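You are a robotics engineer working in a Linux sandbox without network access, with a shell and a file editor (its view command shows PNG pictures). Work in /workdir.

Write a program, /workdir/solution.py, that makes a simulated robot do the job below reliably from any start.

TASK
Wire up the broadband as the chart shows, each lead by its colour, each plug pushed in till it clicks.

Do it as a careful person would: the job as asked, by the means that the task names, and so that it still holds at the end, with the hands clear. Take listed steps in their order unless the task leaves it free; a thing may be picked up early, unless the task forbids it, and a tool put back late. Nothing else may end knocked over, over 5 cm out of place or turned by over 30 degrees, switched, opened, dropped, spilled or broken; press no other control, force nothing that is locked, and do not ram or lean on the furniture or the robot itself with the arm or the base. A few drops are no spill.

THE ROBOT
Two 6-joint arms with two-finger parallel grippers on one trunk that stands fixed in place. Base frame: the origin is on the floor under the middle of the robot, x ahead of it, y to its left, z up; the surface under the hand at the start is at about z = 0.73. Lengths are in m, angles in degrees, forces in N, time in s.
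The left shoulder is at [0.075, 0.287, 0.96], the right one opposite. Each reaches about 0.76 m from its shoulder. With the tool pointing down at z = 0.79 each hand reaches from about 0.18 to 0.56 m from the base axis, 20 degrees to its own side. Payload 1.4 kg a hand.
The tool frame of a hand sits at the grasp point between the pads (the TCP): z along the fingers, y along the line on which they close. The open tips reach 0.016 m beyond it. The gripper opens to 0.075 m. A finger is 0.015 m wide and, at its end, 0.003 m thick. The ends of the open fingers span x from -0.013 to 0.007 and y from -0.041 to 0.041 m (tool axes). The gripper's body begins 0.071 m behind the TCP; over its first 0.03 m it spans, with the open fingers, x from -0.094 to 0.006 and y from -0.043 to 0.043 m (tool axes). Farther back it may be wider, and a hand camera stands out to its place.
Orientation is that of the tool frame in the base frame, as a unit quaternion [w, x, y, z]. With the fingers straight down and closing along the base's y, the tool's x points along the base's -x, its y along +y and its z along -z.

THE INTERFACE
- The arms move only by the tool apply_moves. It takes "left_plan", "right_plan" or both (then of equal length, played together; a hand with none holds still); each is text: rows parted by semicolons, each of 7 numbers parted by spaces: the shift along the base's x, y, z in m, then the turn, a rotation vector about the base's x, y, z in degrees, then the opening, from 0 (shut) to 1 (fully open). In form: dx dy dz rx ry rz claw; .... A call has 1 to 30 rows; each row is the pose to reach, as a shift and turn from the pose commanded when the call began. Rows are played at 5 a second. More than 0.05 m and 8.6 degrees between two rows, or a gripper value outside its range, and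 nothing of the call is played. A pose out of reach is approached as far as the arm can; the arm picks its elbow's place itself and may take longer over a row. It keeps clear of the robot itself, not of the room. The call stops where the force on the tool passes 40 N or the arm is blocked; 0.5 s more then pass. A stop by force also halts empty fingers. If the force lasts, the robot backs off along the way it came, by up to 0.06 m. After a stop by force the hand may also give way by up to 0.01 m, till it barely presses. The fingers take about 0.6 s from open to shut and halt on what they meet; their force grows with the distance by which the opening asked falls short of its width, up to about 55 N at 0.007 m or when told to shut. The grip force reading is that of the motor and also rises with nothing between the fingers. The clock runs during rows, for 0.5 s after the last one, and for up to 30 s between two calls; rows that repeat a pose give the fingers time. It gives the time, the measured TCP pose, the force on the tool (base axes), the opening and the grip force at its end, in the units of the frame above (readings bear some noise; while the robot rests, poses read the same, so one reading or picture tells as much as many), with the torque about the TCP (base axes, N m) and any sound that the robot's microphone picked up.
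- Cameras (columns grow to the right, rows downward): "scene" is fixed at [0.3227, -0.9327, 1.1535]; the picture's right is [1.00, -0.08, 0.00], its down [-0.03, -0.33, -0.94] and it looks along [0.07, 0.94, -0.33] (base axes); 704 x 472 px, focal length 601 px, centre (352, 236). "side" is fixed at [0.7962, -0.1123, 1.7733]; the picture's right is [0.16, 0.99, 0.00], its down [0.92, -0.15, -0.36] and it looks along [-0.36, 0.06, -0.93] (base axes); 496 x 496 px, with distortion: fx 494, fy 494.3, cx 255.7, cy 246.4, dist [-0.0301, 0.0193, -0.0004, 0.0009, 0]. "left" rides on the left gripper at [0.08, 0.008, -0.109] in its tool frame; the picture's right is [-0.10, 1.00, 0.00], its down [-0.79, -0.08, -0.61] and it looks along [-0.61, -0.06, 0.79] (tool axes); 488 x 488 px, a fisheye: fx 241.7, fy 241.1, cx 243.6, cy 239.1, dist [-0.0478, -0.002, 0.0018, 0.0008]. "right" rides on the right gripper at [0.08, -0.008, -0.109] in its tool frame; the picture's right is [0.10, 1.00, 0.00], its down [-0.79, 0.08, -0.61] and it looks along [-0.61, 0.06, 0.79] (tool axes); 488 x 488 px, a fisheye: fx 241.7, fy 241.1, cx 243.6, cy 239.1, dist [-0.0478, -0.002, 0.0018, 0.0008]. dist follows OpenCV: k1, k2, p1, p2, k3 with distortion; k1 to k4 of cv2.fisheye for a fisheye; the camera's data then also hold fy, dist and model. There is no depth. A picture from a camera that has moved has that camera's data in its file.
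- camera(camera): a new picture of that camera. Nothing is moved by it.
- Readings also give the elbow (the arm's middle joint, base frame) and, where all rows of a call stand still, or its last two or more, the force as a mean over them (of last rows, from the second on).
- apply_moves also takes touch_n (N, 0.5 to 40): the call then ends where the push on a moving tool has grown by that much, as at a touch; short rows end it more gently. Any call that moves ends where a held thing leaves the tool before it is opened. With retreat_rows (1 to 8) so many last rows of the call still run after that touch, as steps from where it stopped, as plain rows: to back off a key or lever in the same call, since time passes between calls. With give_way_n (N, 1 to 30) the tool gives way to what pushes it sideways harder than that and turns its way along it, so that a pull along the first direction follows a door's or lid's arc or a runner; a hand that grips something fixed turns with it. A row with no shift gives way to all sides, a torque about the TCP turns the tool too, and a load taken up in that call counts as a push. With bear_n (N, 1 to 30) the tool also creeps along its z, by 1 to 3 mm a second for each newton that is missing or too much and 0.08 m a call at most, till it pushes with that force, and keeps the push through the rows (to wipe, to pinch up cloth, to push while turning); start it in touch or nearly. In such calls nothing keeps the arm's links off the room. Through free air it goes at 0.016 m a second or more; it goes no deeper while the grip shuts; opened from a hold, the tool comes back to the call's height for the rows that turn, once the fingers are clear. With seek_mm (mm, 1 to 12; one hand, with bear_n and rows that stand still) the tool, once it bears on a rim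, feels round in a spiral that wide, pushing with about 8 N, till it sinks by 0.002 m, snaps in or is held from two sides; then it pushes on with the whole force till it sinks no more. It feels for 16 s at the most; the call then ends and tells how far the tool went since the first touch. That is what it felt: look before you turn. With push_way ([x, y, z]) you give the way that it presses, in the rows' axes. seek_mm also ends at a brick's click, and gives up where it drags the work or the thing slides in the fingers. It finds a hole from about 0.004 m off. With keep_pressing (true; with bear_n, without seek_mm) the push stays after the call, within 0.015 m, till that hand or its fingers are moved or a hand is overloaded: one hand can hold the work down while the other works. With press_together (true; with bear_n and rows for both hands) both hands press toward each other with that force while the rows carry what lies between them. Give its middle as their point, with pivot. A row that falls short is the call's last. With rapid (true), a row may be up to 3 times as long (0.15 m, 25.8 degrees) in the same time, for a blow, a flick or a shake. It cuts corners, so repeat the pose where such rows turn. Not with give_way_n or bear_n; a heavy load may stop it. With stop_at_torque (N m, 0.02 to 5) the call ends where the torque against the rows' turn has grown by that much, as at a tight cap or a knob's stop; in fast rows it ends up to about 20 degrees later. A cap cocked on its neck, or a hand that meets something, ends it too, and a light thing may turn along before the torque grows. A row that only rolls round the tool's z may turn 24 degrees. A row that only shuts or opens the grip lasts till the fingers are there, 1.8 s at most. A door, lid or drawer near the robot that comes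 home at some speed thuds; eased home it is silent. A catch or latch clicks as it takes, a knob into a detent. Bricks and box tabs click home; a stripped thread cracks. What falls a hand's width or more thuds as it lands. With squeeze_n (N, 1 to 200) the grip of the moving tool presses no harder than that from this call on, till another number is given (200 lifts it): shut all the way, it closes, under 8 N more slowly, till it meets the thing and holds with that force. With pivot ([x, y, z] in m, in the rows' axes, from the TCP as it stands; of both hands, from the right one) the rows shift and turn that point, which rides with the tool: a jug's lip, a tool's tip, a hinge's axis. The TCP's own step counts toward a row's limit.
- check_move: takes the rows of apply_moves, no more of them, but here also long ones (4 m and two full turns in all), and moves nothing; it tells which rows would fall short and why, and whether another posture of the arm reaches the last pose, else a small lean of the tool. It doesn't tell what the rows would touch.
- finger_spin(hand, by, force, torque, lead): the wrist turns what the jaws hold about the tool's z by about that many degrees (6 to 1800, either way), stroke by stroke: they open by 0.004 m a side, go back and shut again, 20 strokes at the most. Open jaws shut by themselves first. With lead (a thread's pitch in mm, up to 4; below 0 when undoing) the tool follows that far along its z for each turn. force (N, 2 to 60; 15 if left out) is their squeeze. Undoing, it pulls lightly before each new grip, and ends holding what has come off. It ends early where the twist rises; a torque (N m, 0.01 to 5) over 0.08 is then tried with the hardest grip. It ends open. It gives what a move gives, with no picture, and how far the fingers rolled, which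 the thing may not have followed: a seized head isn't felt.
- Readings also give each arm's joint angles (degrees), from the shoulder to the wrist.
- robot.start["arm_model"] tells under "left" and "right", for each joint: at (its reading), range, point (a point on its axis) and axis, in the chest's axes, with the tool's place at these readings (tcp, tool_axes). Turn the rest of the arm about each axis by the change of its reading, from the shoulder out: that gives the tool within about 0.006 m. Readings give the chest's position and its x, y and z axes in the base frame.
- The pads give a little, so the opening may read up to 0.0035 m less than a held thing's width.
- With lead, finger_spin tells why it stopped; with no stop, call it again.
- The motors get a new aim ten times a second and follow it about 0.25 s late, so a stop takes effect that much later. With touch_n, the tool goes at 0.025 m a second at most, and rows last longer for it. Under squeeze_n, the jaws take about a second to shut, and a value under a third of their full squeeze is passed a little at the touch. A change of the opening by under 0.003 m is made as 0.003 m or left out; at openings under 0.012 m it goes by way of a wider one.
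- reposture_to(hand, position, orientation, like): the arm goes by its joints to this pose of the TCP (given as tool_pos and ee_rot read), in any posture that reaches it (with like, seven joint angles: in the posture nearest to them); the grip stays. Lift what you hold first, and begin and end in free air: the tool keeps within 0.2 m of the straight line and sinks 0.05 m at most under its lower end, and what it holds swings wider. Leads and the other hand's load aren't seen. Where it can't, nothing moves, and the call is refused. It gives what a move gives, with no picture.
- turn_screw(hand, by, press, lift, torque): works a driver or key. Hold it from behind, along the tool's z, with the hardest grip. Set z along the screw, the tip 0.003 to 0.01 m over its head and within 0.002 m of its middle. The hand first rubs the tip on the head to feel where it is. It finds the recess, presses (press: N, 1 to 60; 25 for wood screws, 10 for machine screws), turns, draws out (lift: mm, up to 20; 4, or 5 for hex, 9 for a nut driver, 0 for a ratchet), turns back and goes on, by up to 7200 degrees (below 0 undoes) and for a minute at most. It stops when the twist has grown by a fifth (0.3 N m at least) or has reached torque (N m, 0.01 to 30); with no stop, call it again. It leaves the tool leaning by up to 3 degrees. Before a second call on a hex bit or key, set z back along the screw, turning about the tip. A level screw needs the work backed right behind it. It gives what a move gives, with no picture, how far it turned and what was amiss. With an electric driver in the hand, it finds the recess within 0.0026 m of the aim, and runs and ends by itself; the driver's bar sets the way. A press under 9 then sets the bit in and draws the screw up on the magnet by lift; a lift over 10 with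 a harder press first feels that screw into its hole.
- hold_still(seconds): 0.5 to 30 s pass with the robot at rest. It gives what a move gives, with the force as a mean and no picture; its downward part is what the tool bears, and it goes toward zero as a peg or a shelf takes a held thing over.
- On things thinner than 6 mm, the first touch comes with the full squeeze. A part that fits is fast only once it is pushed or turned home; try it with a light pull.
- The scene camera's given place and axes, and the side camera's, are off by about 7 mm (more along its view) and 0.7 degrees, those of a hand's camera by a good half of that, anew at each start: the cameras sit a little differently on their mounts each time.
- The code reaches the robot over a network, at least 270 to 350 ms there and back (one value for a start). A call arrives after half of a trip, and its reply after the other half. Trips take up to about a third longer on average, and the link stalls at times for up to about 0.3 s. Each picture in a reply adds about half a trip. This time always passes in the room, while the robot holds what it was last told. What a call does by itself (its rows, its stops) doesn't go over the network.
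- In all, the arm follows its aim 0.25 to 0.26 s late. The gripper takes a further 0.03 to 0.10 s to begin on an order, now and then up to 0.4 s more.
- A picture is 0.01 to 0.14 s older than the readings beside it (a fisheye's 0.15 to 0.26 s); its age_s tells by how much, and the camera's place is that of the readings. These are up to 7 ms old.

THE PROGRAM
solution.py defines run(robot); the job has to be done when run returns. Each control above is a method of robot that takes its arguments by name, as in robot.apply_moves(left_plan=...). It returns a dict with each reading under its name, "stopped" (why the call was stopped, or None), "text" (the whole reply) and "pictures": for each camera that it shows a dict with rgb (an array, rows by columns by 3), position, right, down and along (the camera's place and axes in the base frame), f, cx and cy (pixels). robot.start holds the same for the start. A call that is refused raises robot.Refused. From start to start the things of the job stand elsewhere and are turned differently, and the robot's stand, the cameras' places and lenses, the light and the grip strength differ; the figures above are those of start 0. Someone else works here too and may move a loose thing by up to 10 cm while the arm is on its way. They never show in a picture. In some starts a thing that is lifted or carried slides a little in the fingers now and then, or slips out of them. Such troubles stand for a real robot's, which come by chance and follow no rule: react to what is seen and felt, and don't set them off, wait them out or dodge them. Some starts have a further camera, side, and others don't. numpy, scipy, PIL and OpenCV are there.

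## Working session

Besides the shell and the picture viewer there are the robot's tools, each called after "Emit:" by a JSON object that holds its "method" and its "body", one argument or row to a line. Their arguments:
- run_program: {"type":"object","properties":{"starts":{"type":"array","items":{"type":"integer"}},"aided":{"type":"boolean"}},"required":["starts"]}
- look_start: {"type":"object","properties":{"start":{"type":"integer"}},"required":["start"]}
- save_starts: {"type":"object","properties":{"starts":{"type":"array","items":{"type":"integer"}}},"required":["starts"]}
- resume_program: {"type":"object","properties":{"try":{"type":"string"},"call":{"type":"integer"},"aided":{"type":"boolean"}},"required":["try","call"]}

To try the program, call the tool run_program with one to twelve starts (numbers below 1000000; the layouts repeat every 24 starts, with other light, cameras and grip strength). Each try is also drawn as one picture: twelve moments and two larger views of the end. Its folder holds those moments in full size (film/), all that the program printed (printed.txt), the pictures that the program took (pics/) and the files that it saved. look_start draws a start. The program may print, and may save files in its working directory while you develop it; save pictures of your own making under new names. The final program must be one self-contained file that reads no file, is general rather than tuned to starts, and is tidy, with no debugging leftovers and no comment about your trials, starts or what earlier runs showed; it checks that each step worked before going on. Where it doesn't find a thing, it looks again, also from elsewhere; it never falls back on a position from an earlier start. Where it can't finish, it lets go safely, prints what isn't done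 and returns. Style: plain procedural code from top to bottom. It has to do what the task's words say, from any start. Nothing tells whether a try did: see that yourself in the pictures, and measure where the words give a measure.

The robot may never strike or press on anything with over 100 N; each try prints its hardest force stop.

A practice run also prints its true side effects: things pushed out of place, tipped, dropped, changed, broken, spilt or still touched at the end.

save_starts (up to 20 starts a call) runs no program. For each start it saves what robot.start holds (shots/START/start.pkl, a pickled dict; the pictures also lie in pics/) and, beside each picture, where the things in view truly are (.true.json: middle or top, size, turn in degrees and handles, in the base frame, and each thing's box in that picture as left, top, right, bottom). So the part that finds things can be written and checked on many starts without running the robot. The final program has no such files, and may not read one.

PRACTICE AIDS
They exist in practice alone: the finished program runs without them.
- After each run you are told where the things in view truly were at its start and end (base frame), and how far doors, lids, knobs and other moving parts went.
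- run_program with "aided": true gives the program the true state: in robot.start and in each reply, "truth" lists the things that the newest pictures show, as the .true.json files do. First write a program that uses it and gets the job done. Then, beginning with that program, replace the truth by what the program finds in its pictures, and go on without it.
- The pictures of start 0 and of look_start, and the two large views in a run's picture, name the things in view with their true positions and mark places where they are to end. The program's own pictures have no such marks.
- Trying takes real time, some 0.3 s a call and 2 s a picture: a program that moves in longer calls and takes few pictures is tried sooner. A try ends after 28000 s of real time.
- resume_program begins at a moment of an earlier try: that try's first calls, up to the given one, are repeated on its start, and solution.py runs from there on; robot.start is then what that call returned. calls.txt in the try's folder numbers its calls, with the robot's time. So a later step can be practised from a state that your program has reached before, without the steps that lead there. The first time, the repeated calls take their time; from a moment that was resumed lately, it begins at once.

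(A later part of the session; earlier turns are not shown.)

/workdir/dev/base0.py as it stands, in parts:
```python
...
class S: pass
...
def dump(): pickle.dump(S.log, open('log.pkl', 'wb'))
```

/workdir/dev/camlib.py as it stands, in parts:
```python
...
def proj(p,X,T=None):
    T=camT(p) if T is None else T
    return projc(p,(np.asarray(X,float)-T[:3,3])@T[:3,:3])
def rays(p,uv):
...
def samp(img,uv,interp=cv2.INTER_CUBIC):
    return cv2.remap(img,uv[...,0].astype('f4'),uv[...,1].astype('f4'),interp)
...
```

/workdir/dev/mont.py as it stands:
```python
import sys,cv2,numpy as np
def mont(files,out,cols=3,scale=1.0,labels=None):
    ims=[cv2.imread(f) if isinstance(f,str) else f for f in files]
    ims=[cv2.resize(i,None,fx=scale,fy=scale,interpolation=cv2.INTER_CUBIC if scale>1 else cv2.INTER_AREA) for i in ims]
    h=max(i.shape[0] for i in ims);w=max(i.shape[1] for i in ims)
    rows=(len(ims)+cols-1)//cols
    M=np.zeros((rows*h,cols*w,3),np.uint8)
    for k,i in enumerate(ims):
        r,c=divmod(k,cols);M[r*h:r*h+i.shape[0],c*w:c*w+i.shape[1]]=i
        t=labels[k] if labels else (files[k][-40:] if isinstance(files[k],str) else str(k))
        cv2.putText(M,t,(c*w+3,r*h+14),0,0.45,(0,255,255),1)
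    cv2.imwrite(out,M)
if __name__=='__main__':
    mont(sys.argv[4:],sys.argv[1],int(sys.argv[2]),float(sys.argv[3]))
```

View /workdir/view/a.png

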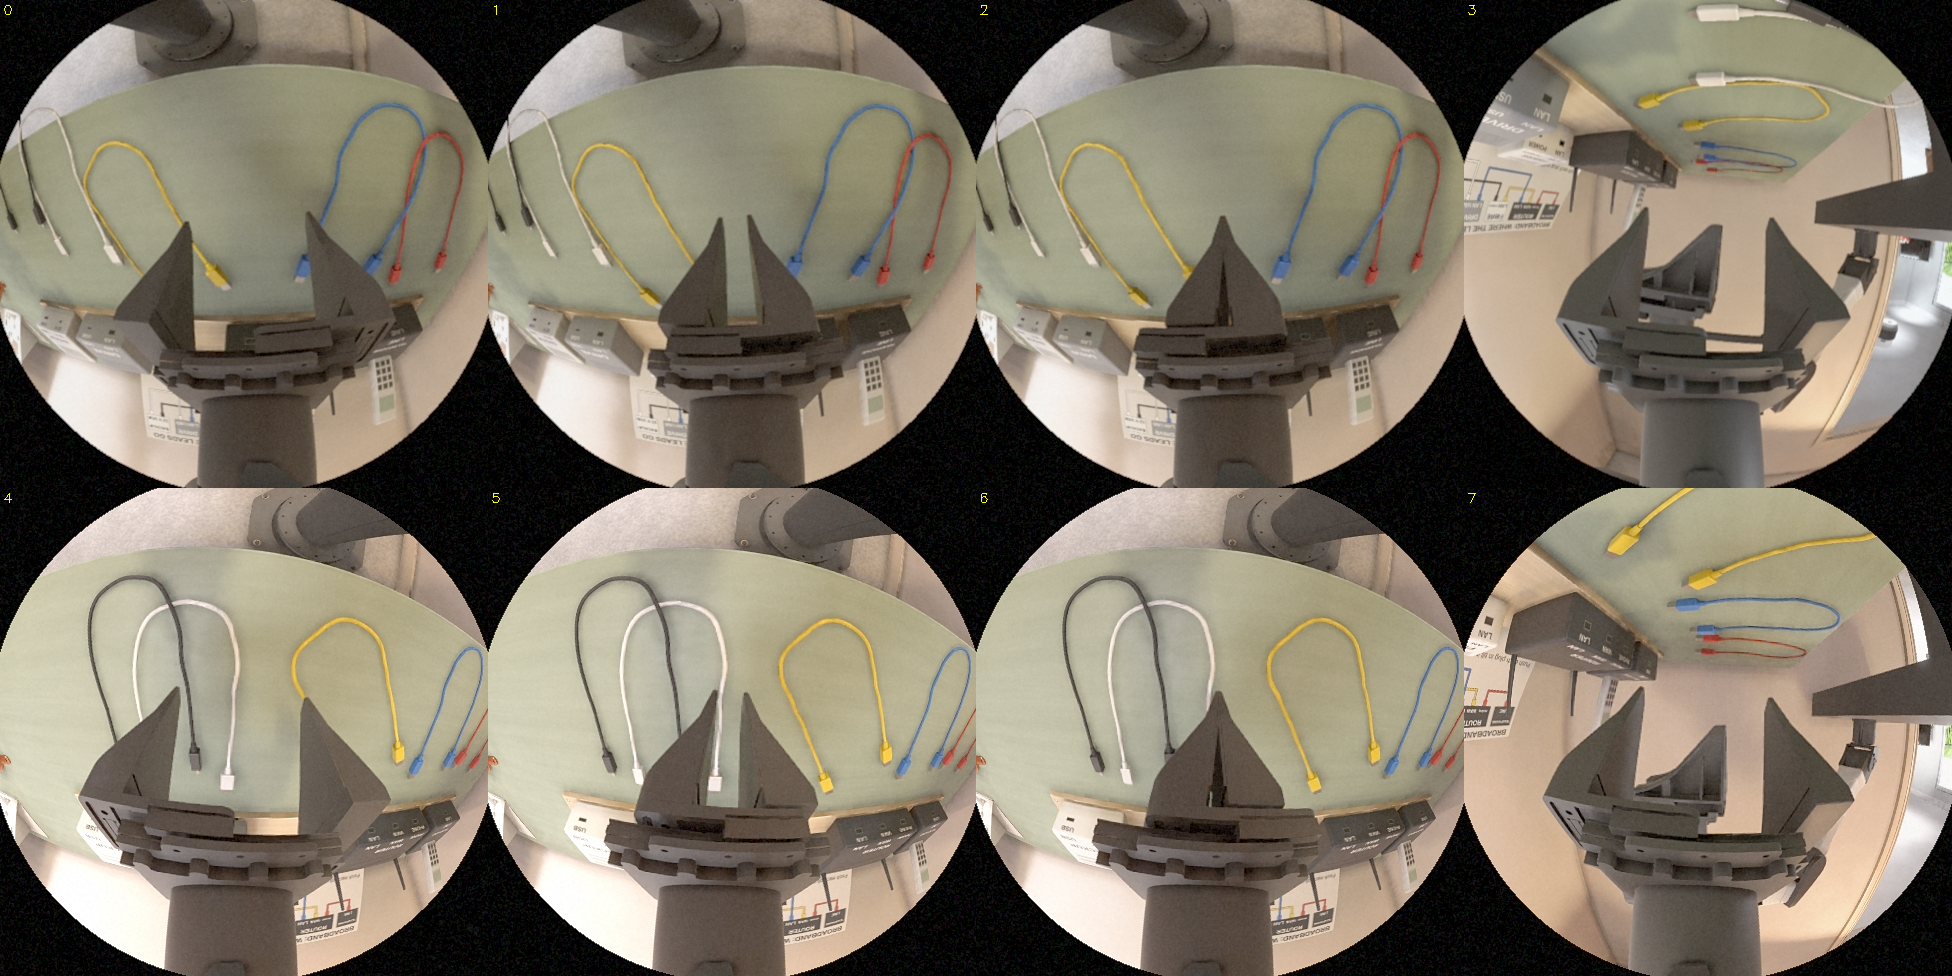

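```bash
cd /workdir; cat > dev/gripba.py <<'E'
import sys;sys.path.insert(0,'dev')
from camlib import *
from mont import mont
from scipy.optimize import least_squares
from scipy.ndimage import map_coordinates, gaussian_filter
def nominal(h):
    s=1 if h=='left' else -1
    al=np.array([-0.6092,-0.0595*s,0.7908]);ri=np.array([-0.0973*s,0.9953,0.0005]);
    R=np.array([ri,np.cross(al,ri),al]).T;u,_,v=np.linalg.svd(R)
    T=np.eye(4);T[:3,:3]=u@v;T[:3,3]=[0.0802,0.0079*s,-0.109];return T
def pert(T,v):
    T=T.copy();T[:3,3]+=v[:3]/1000;T[:3,:3]=Rot.from_rotvec(v[3:],degrees=True).as_matrix()@T[:3,:3];return T
data=[] # (group, hand, pic, width)
for s in (1,7,10,11,12,19):
    L=pickle.load(open(f'runs/006_start{s}/log.pkl','rb'))
    for e in L:
        if e['tag']=='grip' : data.append(((s,e['cam']),e['cam'],e['pic'],e['r'][e['cam']+'_grip_width']))
for s in range(24):
    st=pickle.load(open(f'shots/{s}/start.pkl','rb'))
    for h in('left','right'): data.append(((s,h),h,st['pictures'][h],st[h+'_grip_width']))
if __name__=='__main__':
    p=pickle.load(open('shots/10/start.pkl','rb'))['pictures']['right'];T=nominal('right')
    def bp(uv,ax,val):
        d=T[:3,:3]@rays(p,uv);return (T[:3,3]+d*(val-T[ax,3])/d[ax])*1000
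    for uv in [(181,207),(160,232),(135,258),(110,282),(93,318),(306,217),(330,252),(360,278),(380,300),(385,318),(138,313),(351,320)]: print(uv,bp(uv,0,0.007))
    for uv in [(184,222),(181,250),(174,320)]: print(uv,bp(uv,1,-0.0375))
    for uv in [(302,228),(301,280),(298,350)]: print(uv,bp(uv,1,0.0375))
    for uv in [(179,420),(176,470),(295,420),(298,470)]: print(uv,bp(uv,0,-0.03))
E
python dev/gripba.py
```

```text
(181, 207) [  7.     -38.1499  12.5355]
(160, 232) [  7.     -43.7919 -13.4556]
(135, 258) [  7.     -50.4482 -34.3456]
(110, 282) [  7.     -57.1047 -50.584 ]
(93, 318) [  7.     -57.6675 -69.7678]
(306, 217) [ 7.     37.6306 13.0394]
(330, 252) [  7.      44.1209 -19.2417]
(360, 278) [  7.      55.6858 -37.607 ]
(380, 300) [  7.      62.1294 -51.8114]
(385, 318) [  7.      60.7586 -62.1647]
(138, 313) [  7.     -39.7258 -63.3545]
(351, 320) [  7.      42.5191 -61.6505]
(184, 222) [ -5.9645 -37.5     15.8177]
(181, 250) [-18.2801 -37.5      2.7624]
(174, 320) [-42.7126 -37.5    -33.5185]
(302, 228) [-2.2173 37.5    14.28  ]
(301, 280) [-23.3126  37.5    -11.1835]
(298, 350) [-48.4825  37.5    -46.9054]
(179, 420) [-30.     -24.8746 -96.1384]
(176, 470) [ -30.      -24.5674 -122.2821]
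(295, 420) [-30.      25.8153 -94.6322]
(298, 470) [ -30.       25.8184 -121.6901]
```

```bash
cd /workdir; cat > dev/gripba2.py <<'E'
import sys;sys.path.insert(0,'dev')
from gripba import *
# params (mm): x0, t at z knots, inner x at z knots, inner y offs, cylinder x, radius, tip z
ZK=np.array([14,0,-15,-28,-40,-52,-63.])
ZI=np.array([10,-5,-20,-35.])
P0=np.array([7, 2,4,6.5,11,17,22,22.5, -11,-21,-32,-42, 0.0, -44,28,16.])
def model(P,w,C):
    X=[];Tn=[];S=[]
    for s in (1,-1):
        pts=np.stack([np.full(7,P[0]),s*(w/2+P[1:8]),ZK],1)
        for a,b in zip(pts[:-1],pts[1:]):
            for f in (0.15,0.38,0.62,0.85): X.append(a+f*(b-a));Tn.append((b-a)*s);S.append(0)
        pts=np.stack([P[8:12],np.full(4,s*(w/2+P[12])),ZI],1)
        for a,b in zip(pts[:-1],pts[1:]):
            for f in (0.15,0.38,0.62,0.85): X.append(a+f*(b-a));Tn.append((a-b)*s);S.append(1)
        d=np.array([C[0]-P[13],C[1]]);D=np.linalg.norm(d);ang=np.arctan2(d[1],d[0])+s*np.arccos(P[14]/D)
        for z in np.linspace(-100,-122,6): X.append([P[13]+P[14]*np.cos(ang),P[14]*np.sin(ang),z]);Tn.append([0,0,-s]);S.append(2)
        X.append([P[0],s*(w/2+0.8),P[15]]);Tn.append([0,1,0]);S.append(3)
    Tn=np.array(Tn,float)
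    return np.array(X)/1000,Tn/np.linalg.norm(Tn,axis=1)[:,None],np.array(S)
def measure(p,T,X,Tn,rad):
    uv=proj(p,X,T);t=proj(p,X+Tn*1e-4,T)-uv;t/=np.linalg.norm(t,axis=1)[:,None];n=np.stack([t[:,1],-t[:,0]],1)
    k=np.arange(-rad-1,rad+1.01,0.25)
    g=p.setdefault('g',gaussian_filter(p['rgb'].astype('f4').mean(2),0.7))
    prof=sum(samp(g,uv[:,None]+n[:,None]*k[None,:,None]+t[:,None]*j) for j in(-1,0,1))/3
    d=(prof[:,8:]-prof[:,:-8])/(prof[:,8:]+prof[:,:-8]+10)**0.5;kk=k[4:-4]
    i=np.clip(d.argmax(1),1,len(kk)-2);r=np.arange(len(i))
    a,b,c=d[r,i-1],d[r,i],d[r,i+1]
    off=kk[i]+0.25*np.clip(0.5*(a-c)/np.minimum(a-2*b+c,-1e-6),-1,1)
    return uv+n*off[:,None],n,b
groups=sorted({d[0] for d in data});V={g:np.zeros(6) for g in groups};P=P0.copy()
for it,rad in enumerate([14,10,6,4,3,2,2,2]):
    obs=[]
    for g,h,p,w in data:
        T=pert(nominal(h),V[g]);X,Tn,S=model(P,w*1000,T[:3,3]*1000)
        m,n,b=measure(p,T,X,Tn,rad);ok=(b>0.8)&((S!=1)|(w>0.04))&((S!=3)|(w>0.01))
        obs.append((m,n,ok))
    def resg(g,v,P):
        out=[]
        for (gg,h,p,w),(m,n,ok) in zip(data,obs):
            if gg!=g: continue
            T=pert(nominal(h),v);X,Tn,S=model(P,w*1000,T[:3,3]*1000)
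            out.append((((proj(p,X,T)-m)*n).sum(1))[ok])
        return np.concatenate(out)
    for sub in range(4):
        N=len(P)+6*len(groups);H=np.zeros((N,N));b=np.zeros(N);allr=[]
        for k,g in enumerate(groups):
            r=resg(g,V[g],P);J=[(resg(g,V[g],P+e*0.01)-r)/0.01 for e in np.eye(len(P))]+[(resg(g,V[g]+e*0.01,P)-r)/0.01 for e in np.eye(6)]
            J=np.array(J).T;wt=1/(1+(r/(rad*0.2))**2)/0.5**2
            idx=np.r_[np.arange(len(P)),len(P)+6*k+np.arange(6)]
            H[np.ix_(idx,idx)]+=J.T@(J*wt[:,None]);b[idx]-=J.T@(wt*r);allr.append(r)
            pr=1/np.array([3,3,3,.4,.4,.4])**2;H[idx[-6:],idx[-6:]]+=pr;b[idx[-6:]]-=pr*V[g]
        pr=np.full(len(P),0.01 if it>1 else 100.);H[np.arange(len(P)),np.arange(len(P))]+=pr;b[:len(P)]-=pr*(P-P0)
        dx=np.linalg.solve(H,b);P+=dx[:len(P)]
        for k,g in enumerate(groups): V[g]+=dx[len(P)+6*k:][:6]
    r=np.concatenate(allr);print(it,len(r),np.median(np.abs(r)),P.round(2))
A=np.array([V[g] for g in groups]);print(A.mean(0),A.std(0),np.abs(A).max(0))
print(A[::2].mean(0),A[1::2].mean(0))
pickle.dump((P,V),open('dev/grip.pkl','wb'))
ims=[]
for j in (0,2,3,4,6,20,50,60):
    g,h,p,w=data[j];T=pert(nominal(h),V[g]);X,Tn,S=model(P,w*1000,T[:3,3]*1000)
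    im=cv2.resize((255*(p['rgb'][...,::-1]/255.)**0.6).astype('u1'),None,fx=2,fy=2,interpolation=cv2.INTER_CUBIC)
    for u in proj(p,X,T): cv2.circle(im,tuple(((u+0.5)*2-0.5).round().astype(int)),1,(0,0,255),-1)
    ims.append(im[380:976,160:820])
mont(ims,'view/a.png',3,1)
E
time python dev/gripba2.py
```

```text
0 7207 0.35325152102952145 [  7.86   2.22   4.46   7.58  13.07  18.19  22.77  22.9  -10.99 -21.59 -31.92 -41.86   0.28 -44.44  28.32  14.09]
1 7265 0.28906590224502426 [  7.87   2.1    4.36   7.34  12.92  17.95  22.65  23.03 -11.11 -21.56 -31.84 -41.88   0.29 -44.41  28.27  14.15]
2 7172 0.25286398733562715 [  8.36   1.89   4.27   7.26  12.95  18.    22.79  23.34 -11.43 -22.31 -31.66 -41.68   0.57 -46.53  29.05  13.02]
3 7129 0.21719667331938783 [  8.36   1.83   4.27   7.19  12.83  17.84  22.67  23.42 -11.21 -22.01 -31.41 -41.35   0.58 -45.5   28.81  12.77]
4 7101 0.20054968119282485 [  8.32   1.75   4.24   7.09  12.68  17.69  22.55  23.52 -10.94 -21.79 -31.18 -41.08   0.58 -44.63  28.61  12.41]
5 7066 0.1807469721723824 [  8.17   1.67   4.22   7.01  12.57  17.59  22.5   23.62 -10.78 -21.65 -31.03 -40.9    0.61 -43.88  28.44  12.05]
6 7060 0.17677480647217803 [  8.14   1.61   4.22   6.97  12.51  17.53  22.47  23.66 -10.49 -21.51 -30.88 -40.73   0.6  -43.92  28.45  11.88]
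7 7075 0.1754210416821696 [  8.11   1.58   4.23   6.96  12.49  17.51  22.46  23.7  -10.28 -21.39 -30.74 -40.59   0.58 -43.88  28.44  11.81]
[-0.0074 -0.2335 -1.6227 -0.1479  0.038  -0.0327] [3.3777 2.1025 3.5099 0.2235 0.2243 0.2796] [8.5251 5.3699 8.1819 0.6108 0.5745 0.5705]
[ 0.0336 -0.0131 -2.2586 -0.0942 -0.0167  0.179 ] [-0.0485 -0.4538 -0.9867 -0.2016  0.0926 -0.2443]
real	0m35.408s
user	0m35.121s
sys	0m0.214s
```

View /workdir/view/a.png

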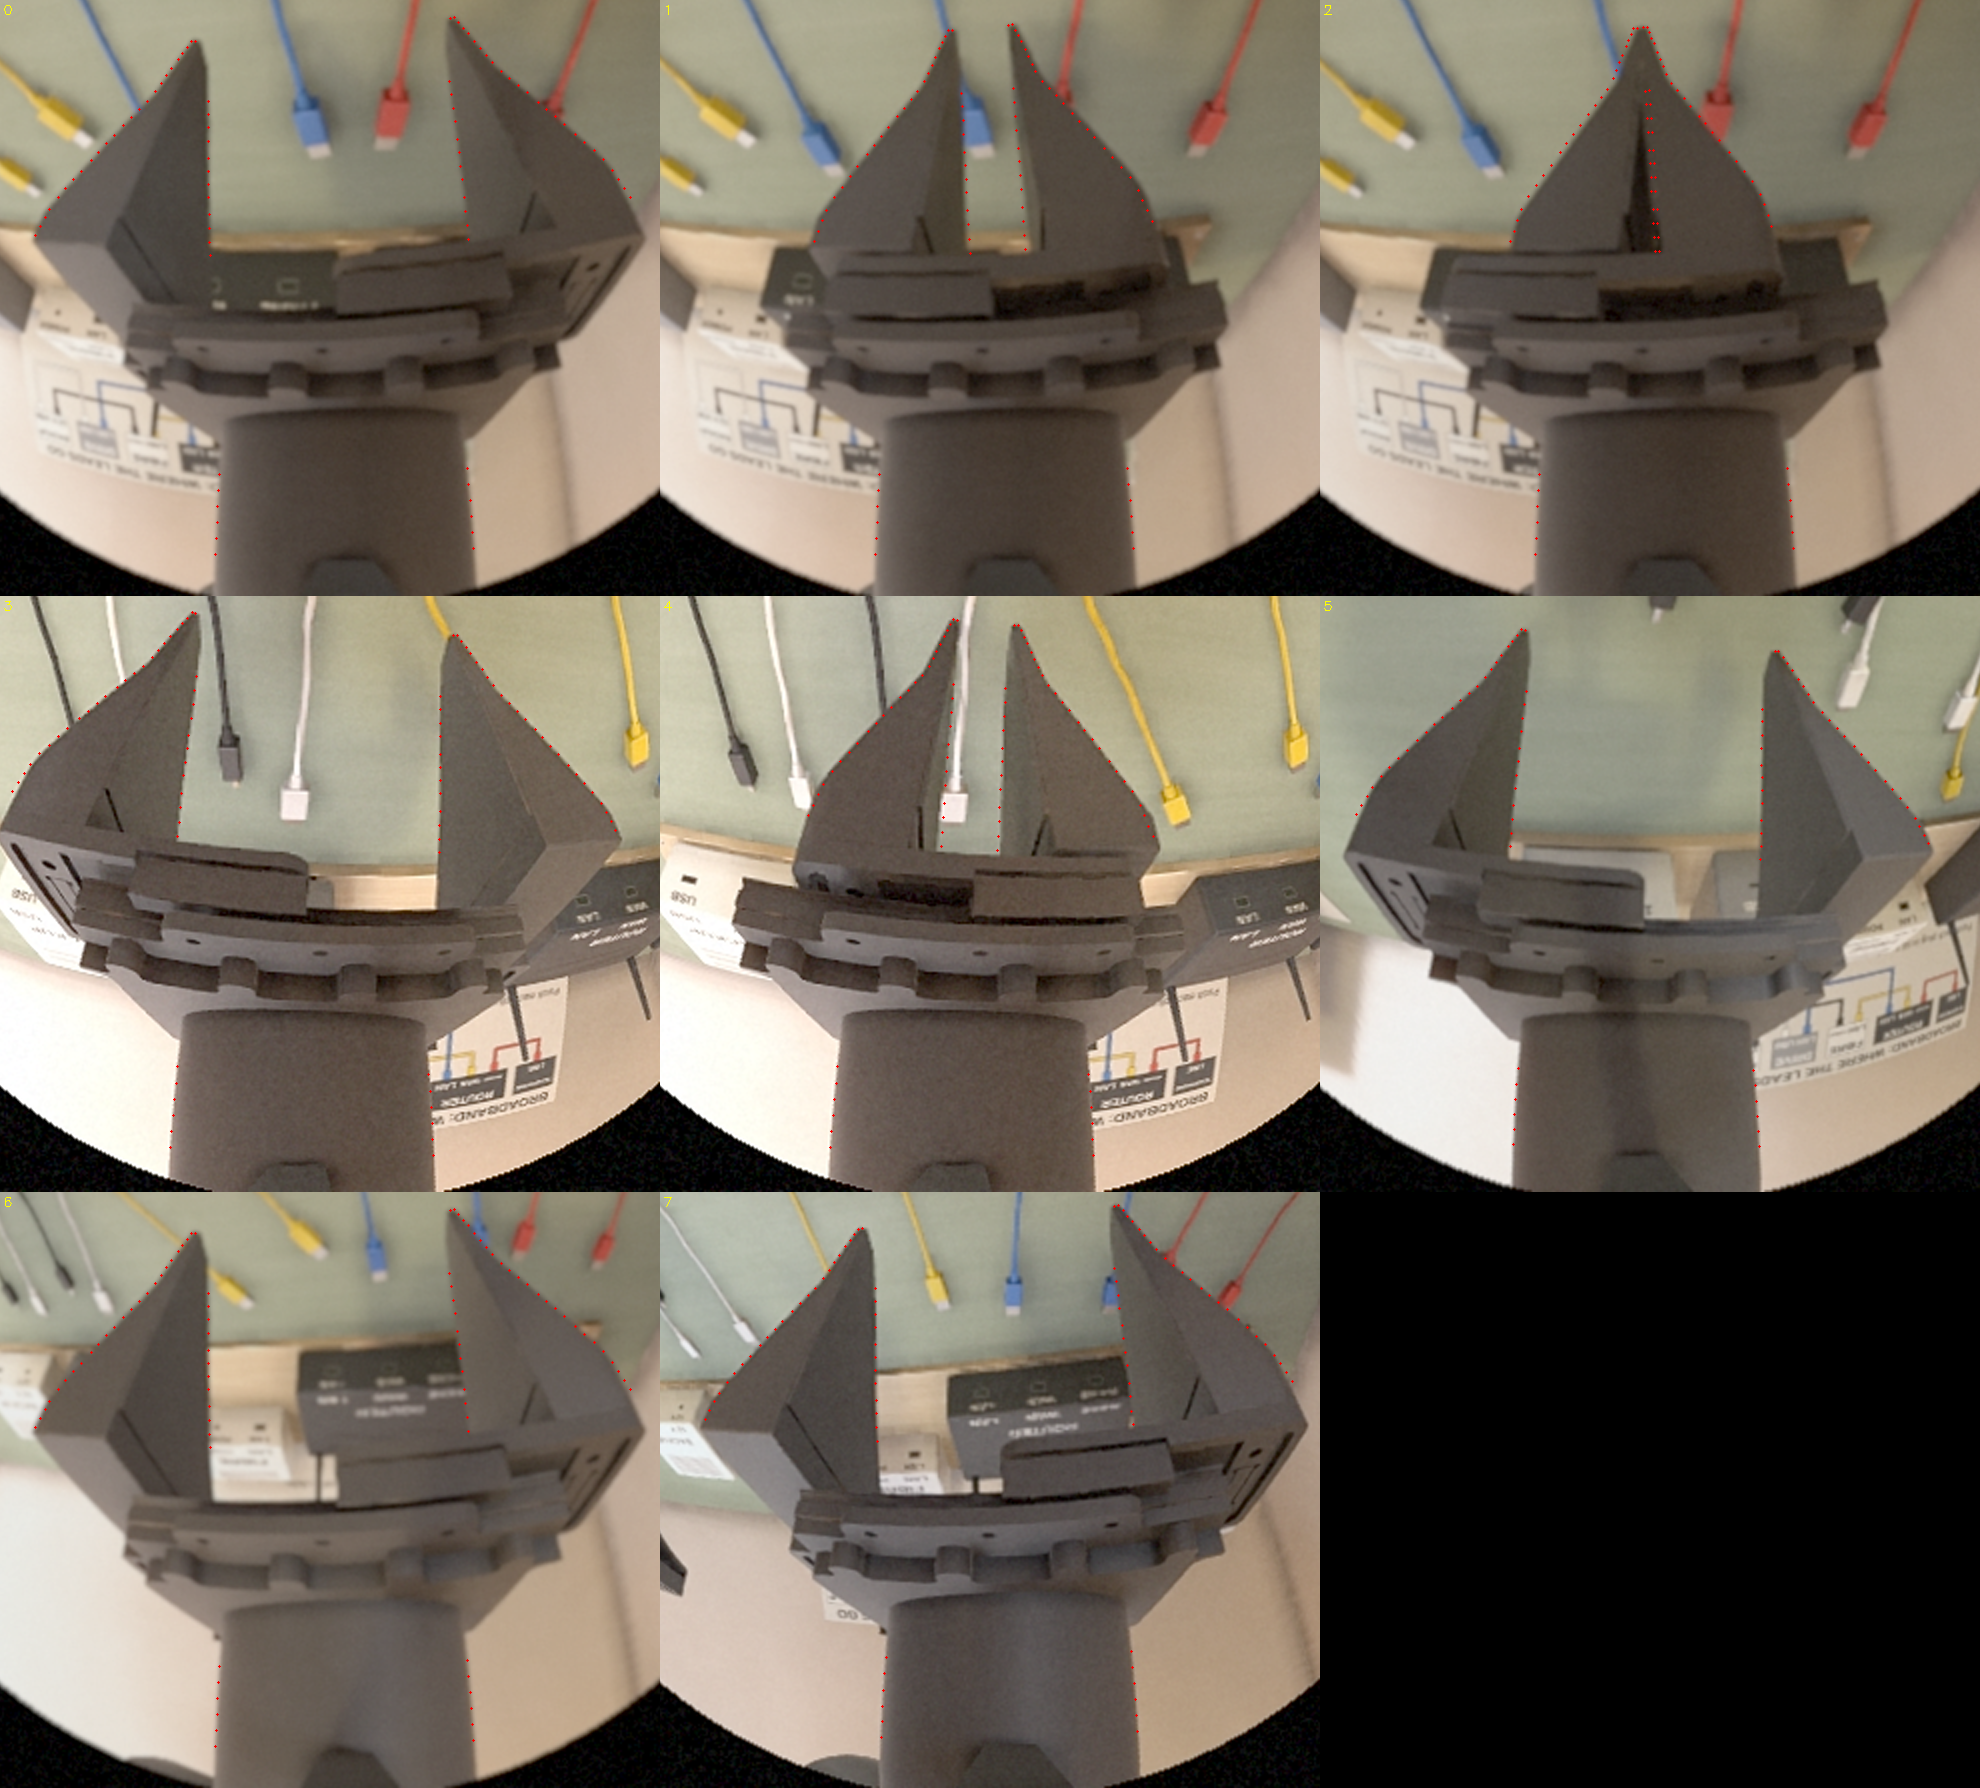

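```bash
cd /workdir; python - <<'E'
s=open('dev/gripba2.py').read()
s=s.replace("ZK=np.array([14,0,-15,-28,-40,-52,-63.])","data=[d for d in data if d[3]>0.01]\nZK=np.array([12,0,-13,-26,-40,-50,-60.])")
s=s.replace("P0=np.array([7, 2,4,6.5,11,17,22,22.5, -11,-21,-32,-42, 0.0, -44,28,16.])","P0=np.array([7, 2,4,6.5,11,17,22,22.5, -11,-21,-32,-42, 0.0, -44,28,14., 7, 2,4,6.5,11,17,22,22.5,0.,0.])")
s=s.replace("def model(P,w,C):","def model(P,w,C,h):\n    m=1 if h=='left' else -1")
s=s.replace("pts=np.stack([np.full(7,P[0]),s*(w/2+P[1:8]),ZK],1)","Q=P[:8] if s==m else P[16:24]\n        pts=np.stack([np.full(7,Q[0]),s*(w/2+Q[1:8]),ZK],1)")
s=s.replace("np.full(4,s*(w/2+P[12]))","np.full(4,s*(w/2+(P[12] if s==m else P[24])))")
s=s.replace("d=np.array([C[0]-P[13],C[1]])","d=np.array([C[0]-P[13],C[1]-m*P[25]])").replace("P[14]*np.sin(ang),z]","m*P[25]+P[14]*np.sin(ang),z]")
s=s.replace("T[:3,3]*1000)","T[:3,3]*1000,h)")
s=s.replace("dx=np.linalg.solve(H,b)","""for a in range(6):
            ix=len(P)+6*np.arange(len(groups))+a;wv=(1e4 if a>2 else 30)/len(groups);H[np.ix_(ix,ix)]+=wv;b[ix]-=wv*sum(V[g][a] for g in groups)
        dx=np.linalg.solve(H,b)""")
s=s.replace("[14,10,6,4,3,2,2,2]","[14,10,6,4,3,2,2,2,2,2,2,2]")
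open('dev/gripba2.py','w').write(s)
E
python dev/gripba2.py | tail -5
```

```text
9 6316 0.13424108311646804 [  6.96   3.9    5.91   8.4   13.93  19.74  23.67  23.83 -12.95 -23.37 -32.57 -42.35   1.41 -41.13  27.84  15.15   7.18   2.65   4.72   7.33  13.02  18.8   23.35  25.2    0.3    0.24]
10 6317 0.1355806999726017 [  6.96   3.89   5.91   8.4   13.93  19.74  23.66  23.83 -12.95 -23.38 -32.58 -42.36   1.4  -41.01  27.82  15.16   7.2    2.64   4.71   7.31  13.    18.78  23.34  25.21   0.31   0.24]
11 6319 0.13453371394814145 [  6.97   3.89   5.9    8.39  13.93  19.74  23.67  23.83 -12.99 -23.4  -32.62 -42.4    1.41 -41.01  27.82  15.13   7.19   2.63   4.72   7.31  13.01  18.79  23.34  25.22   0.31   0.24]
[ 0.     -0.0901 -0.0018 -0.0019 -0.      0.0007] [3.302  1.9456 3.5534 0.4784 0.2179 0.1892] [8.4041 4.8146 8.2737 1.9809 0.5055 0.4045]
[-0.1019 -0.101  -0.1629 -0.169  -0.0959  0.0585] [ 0.1019 -0.0793  0.1592  0.1652  0.0958 -0.057 ]
```

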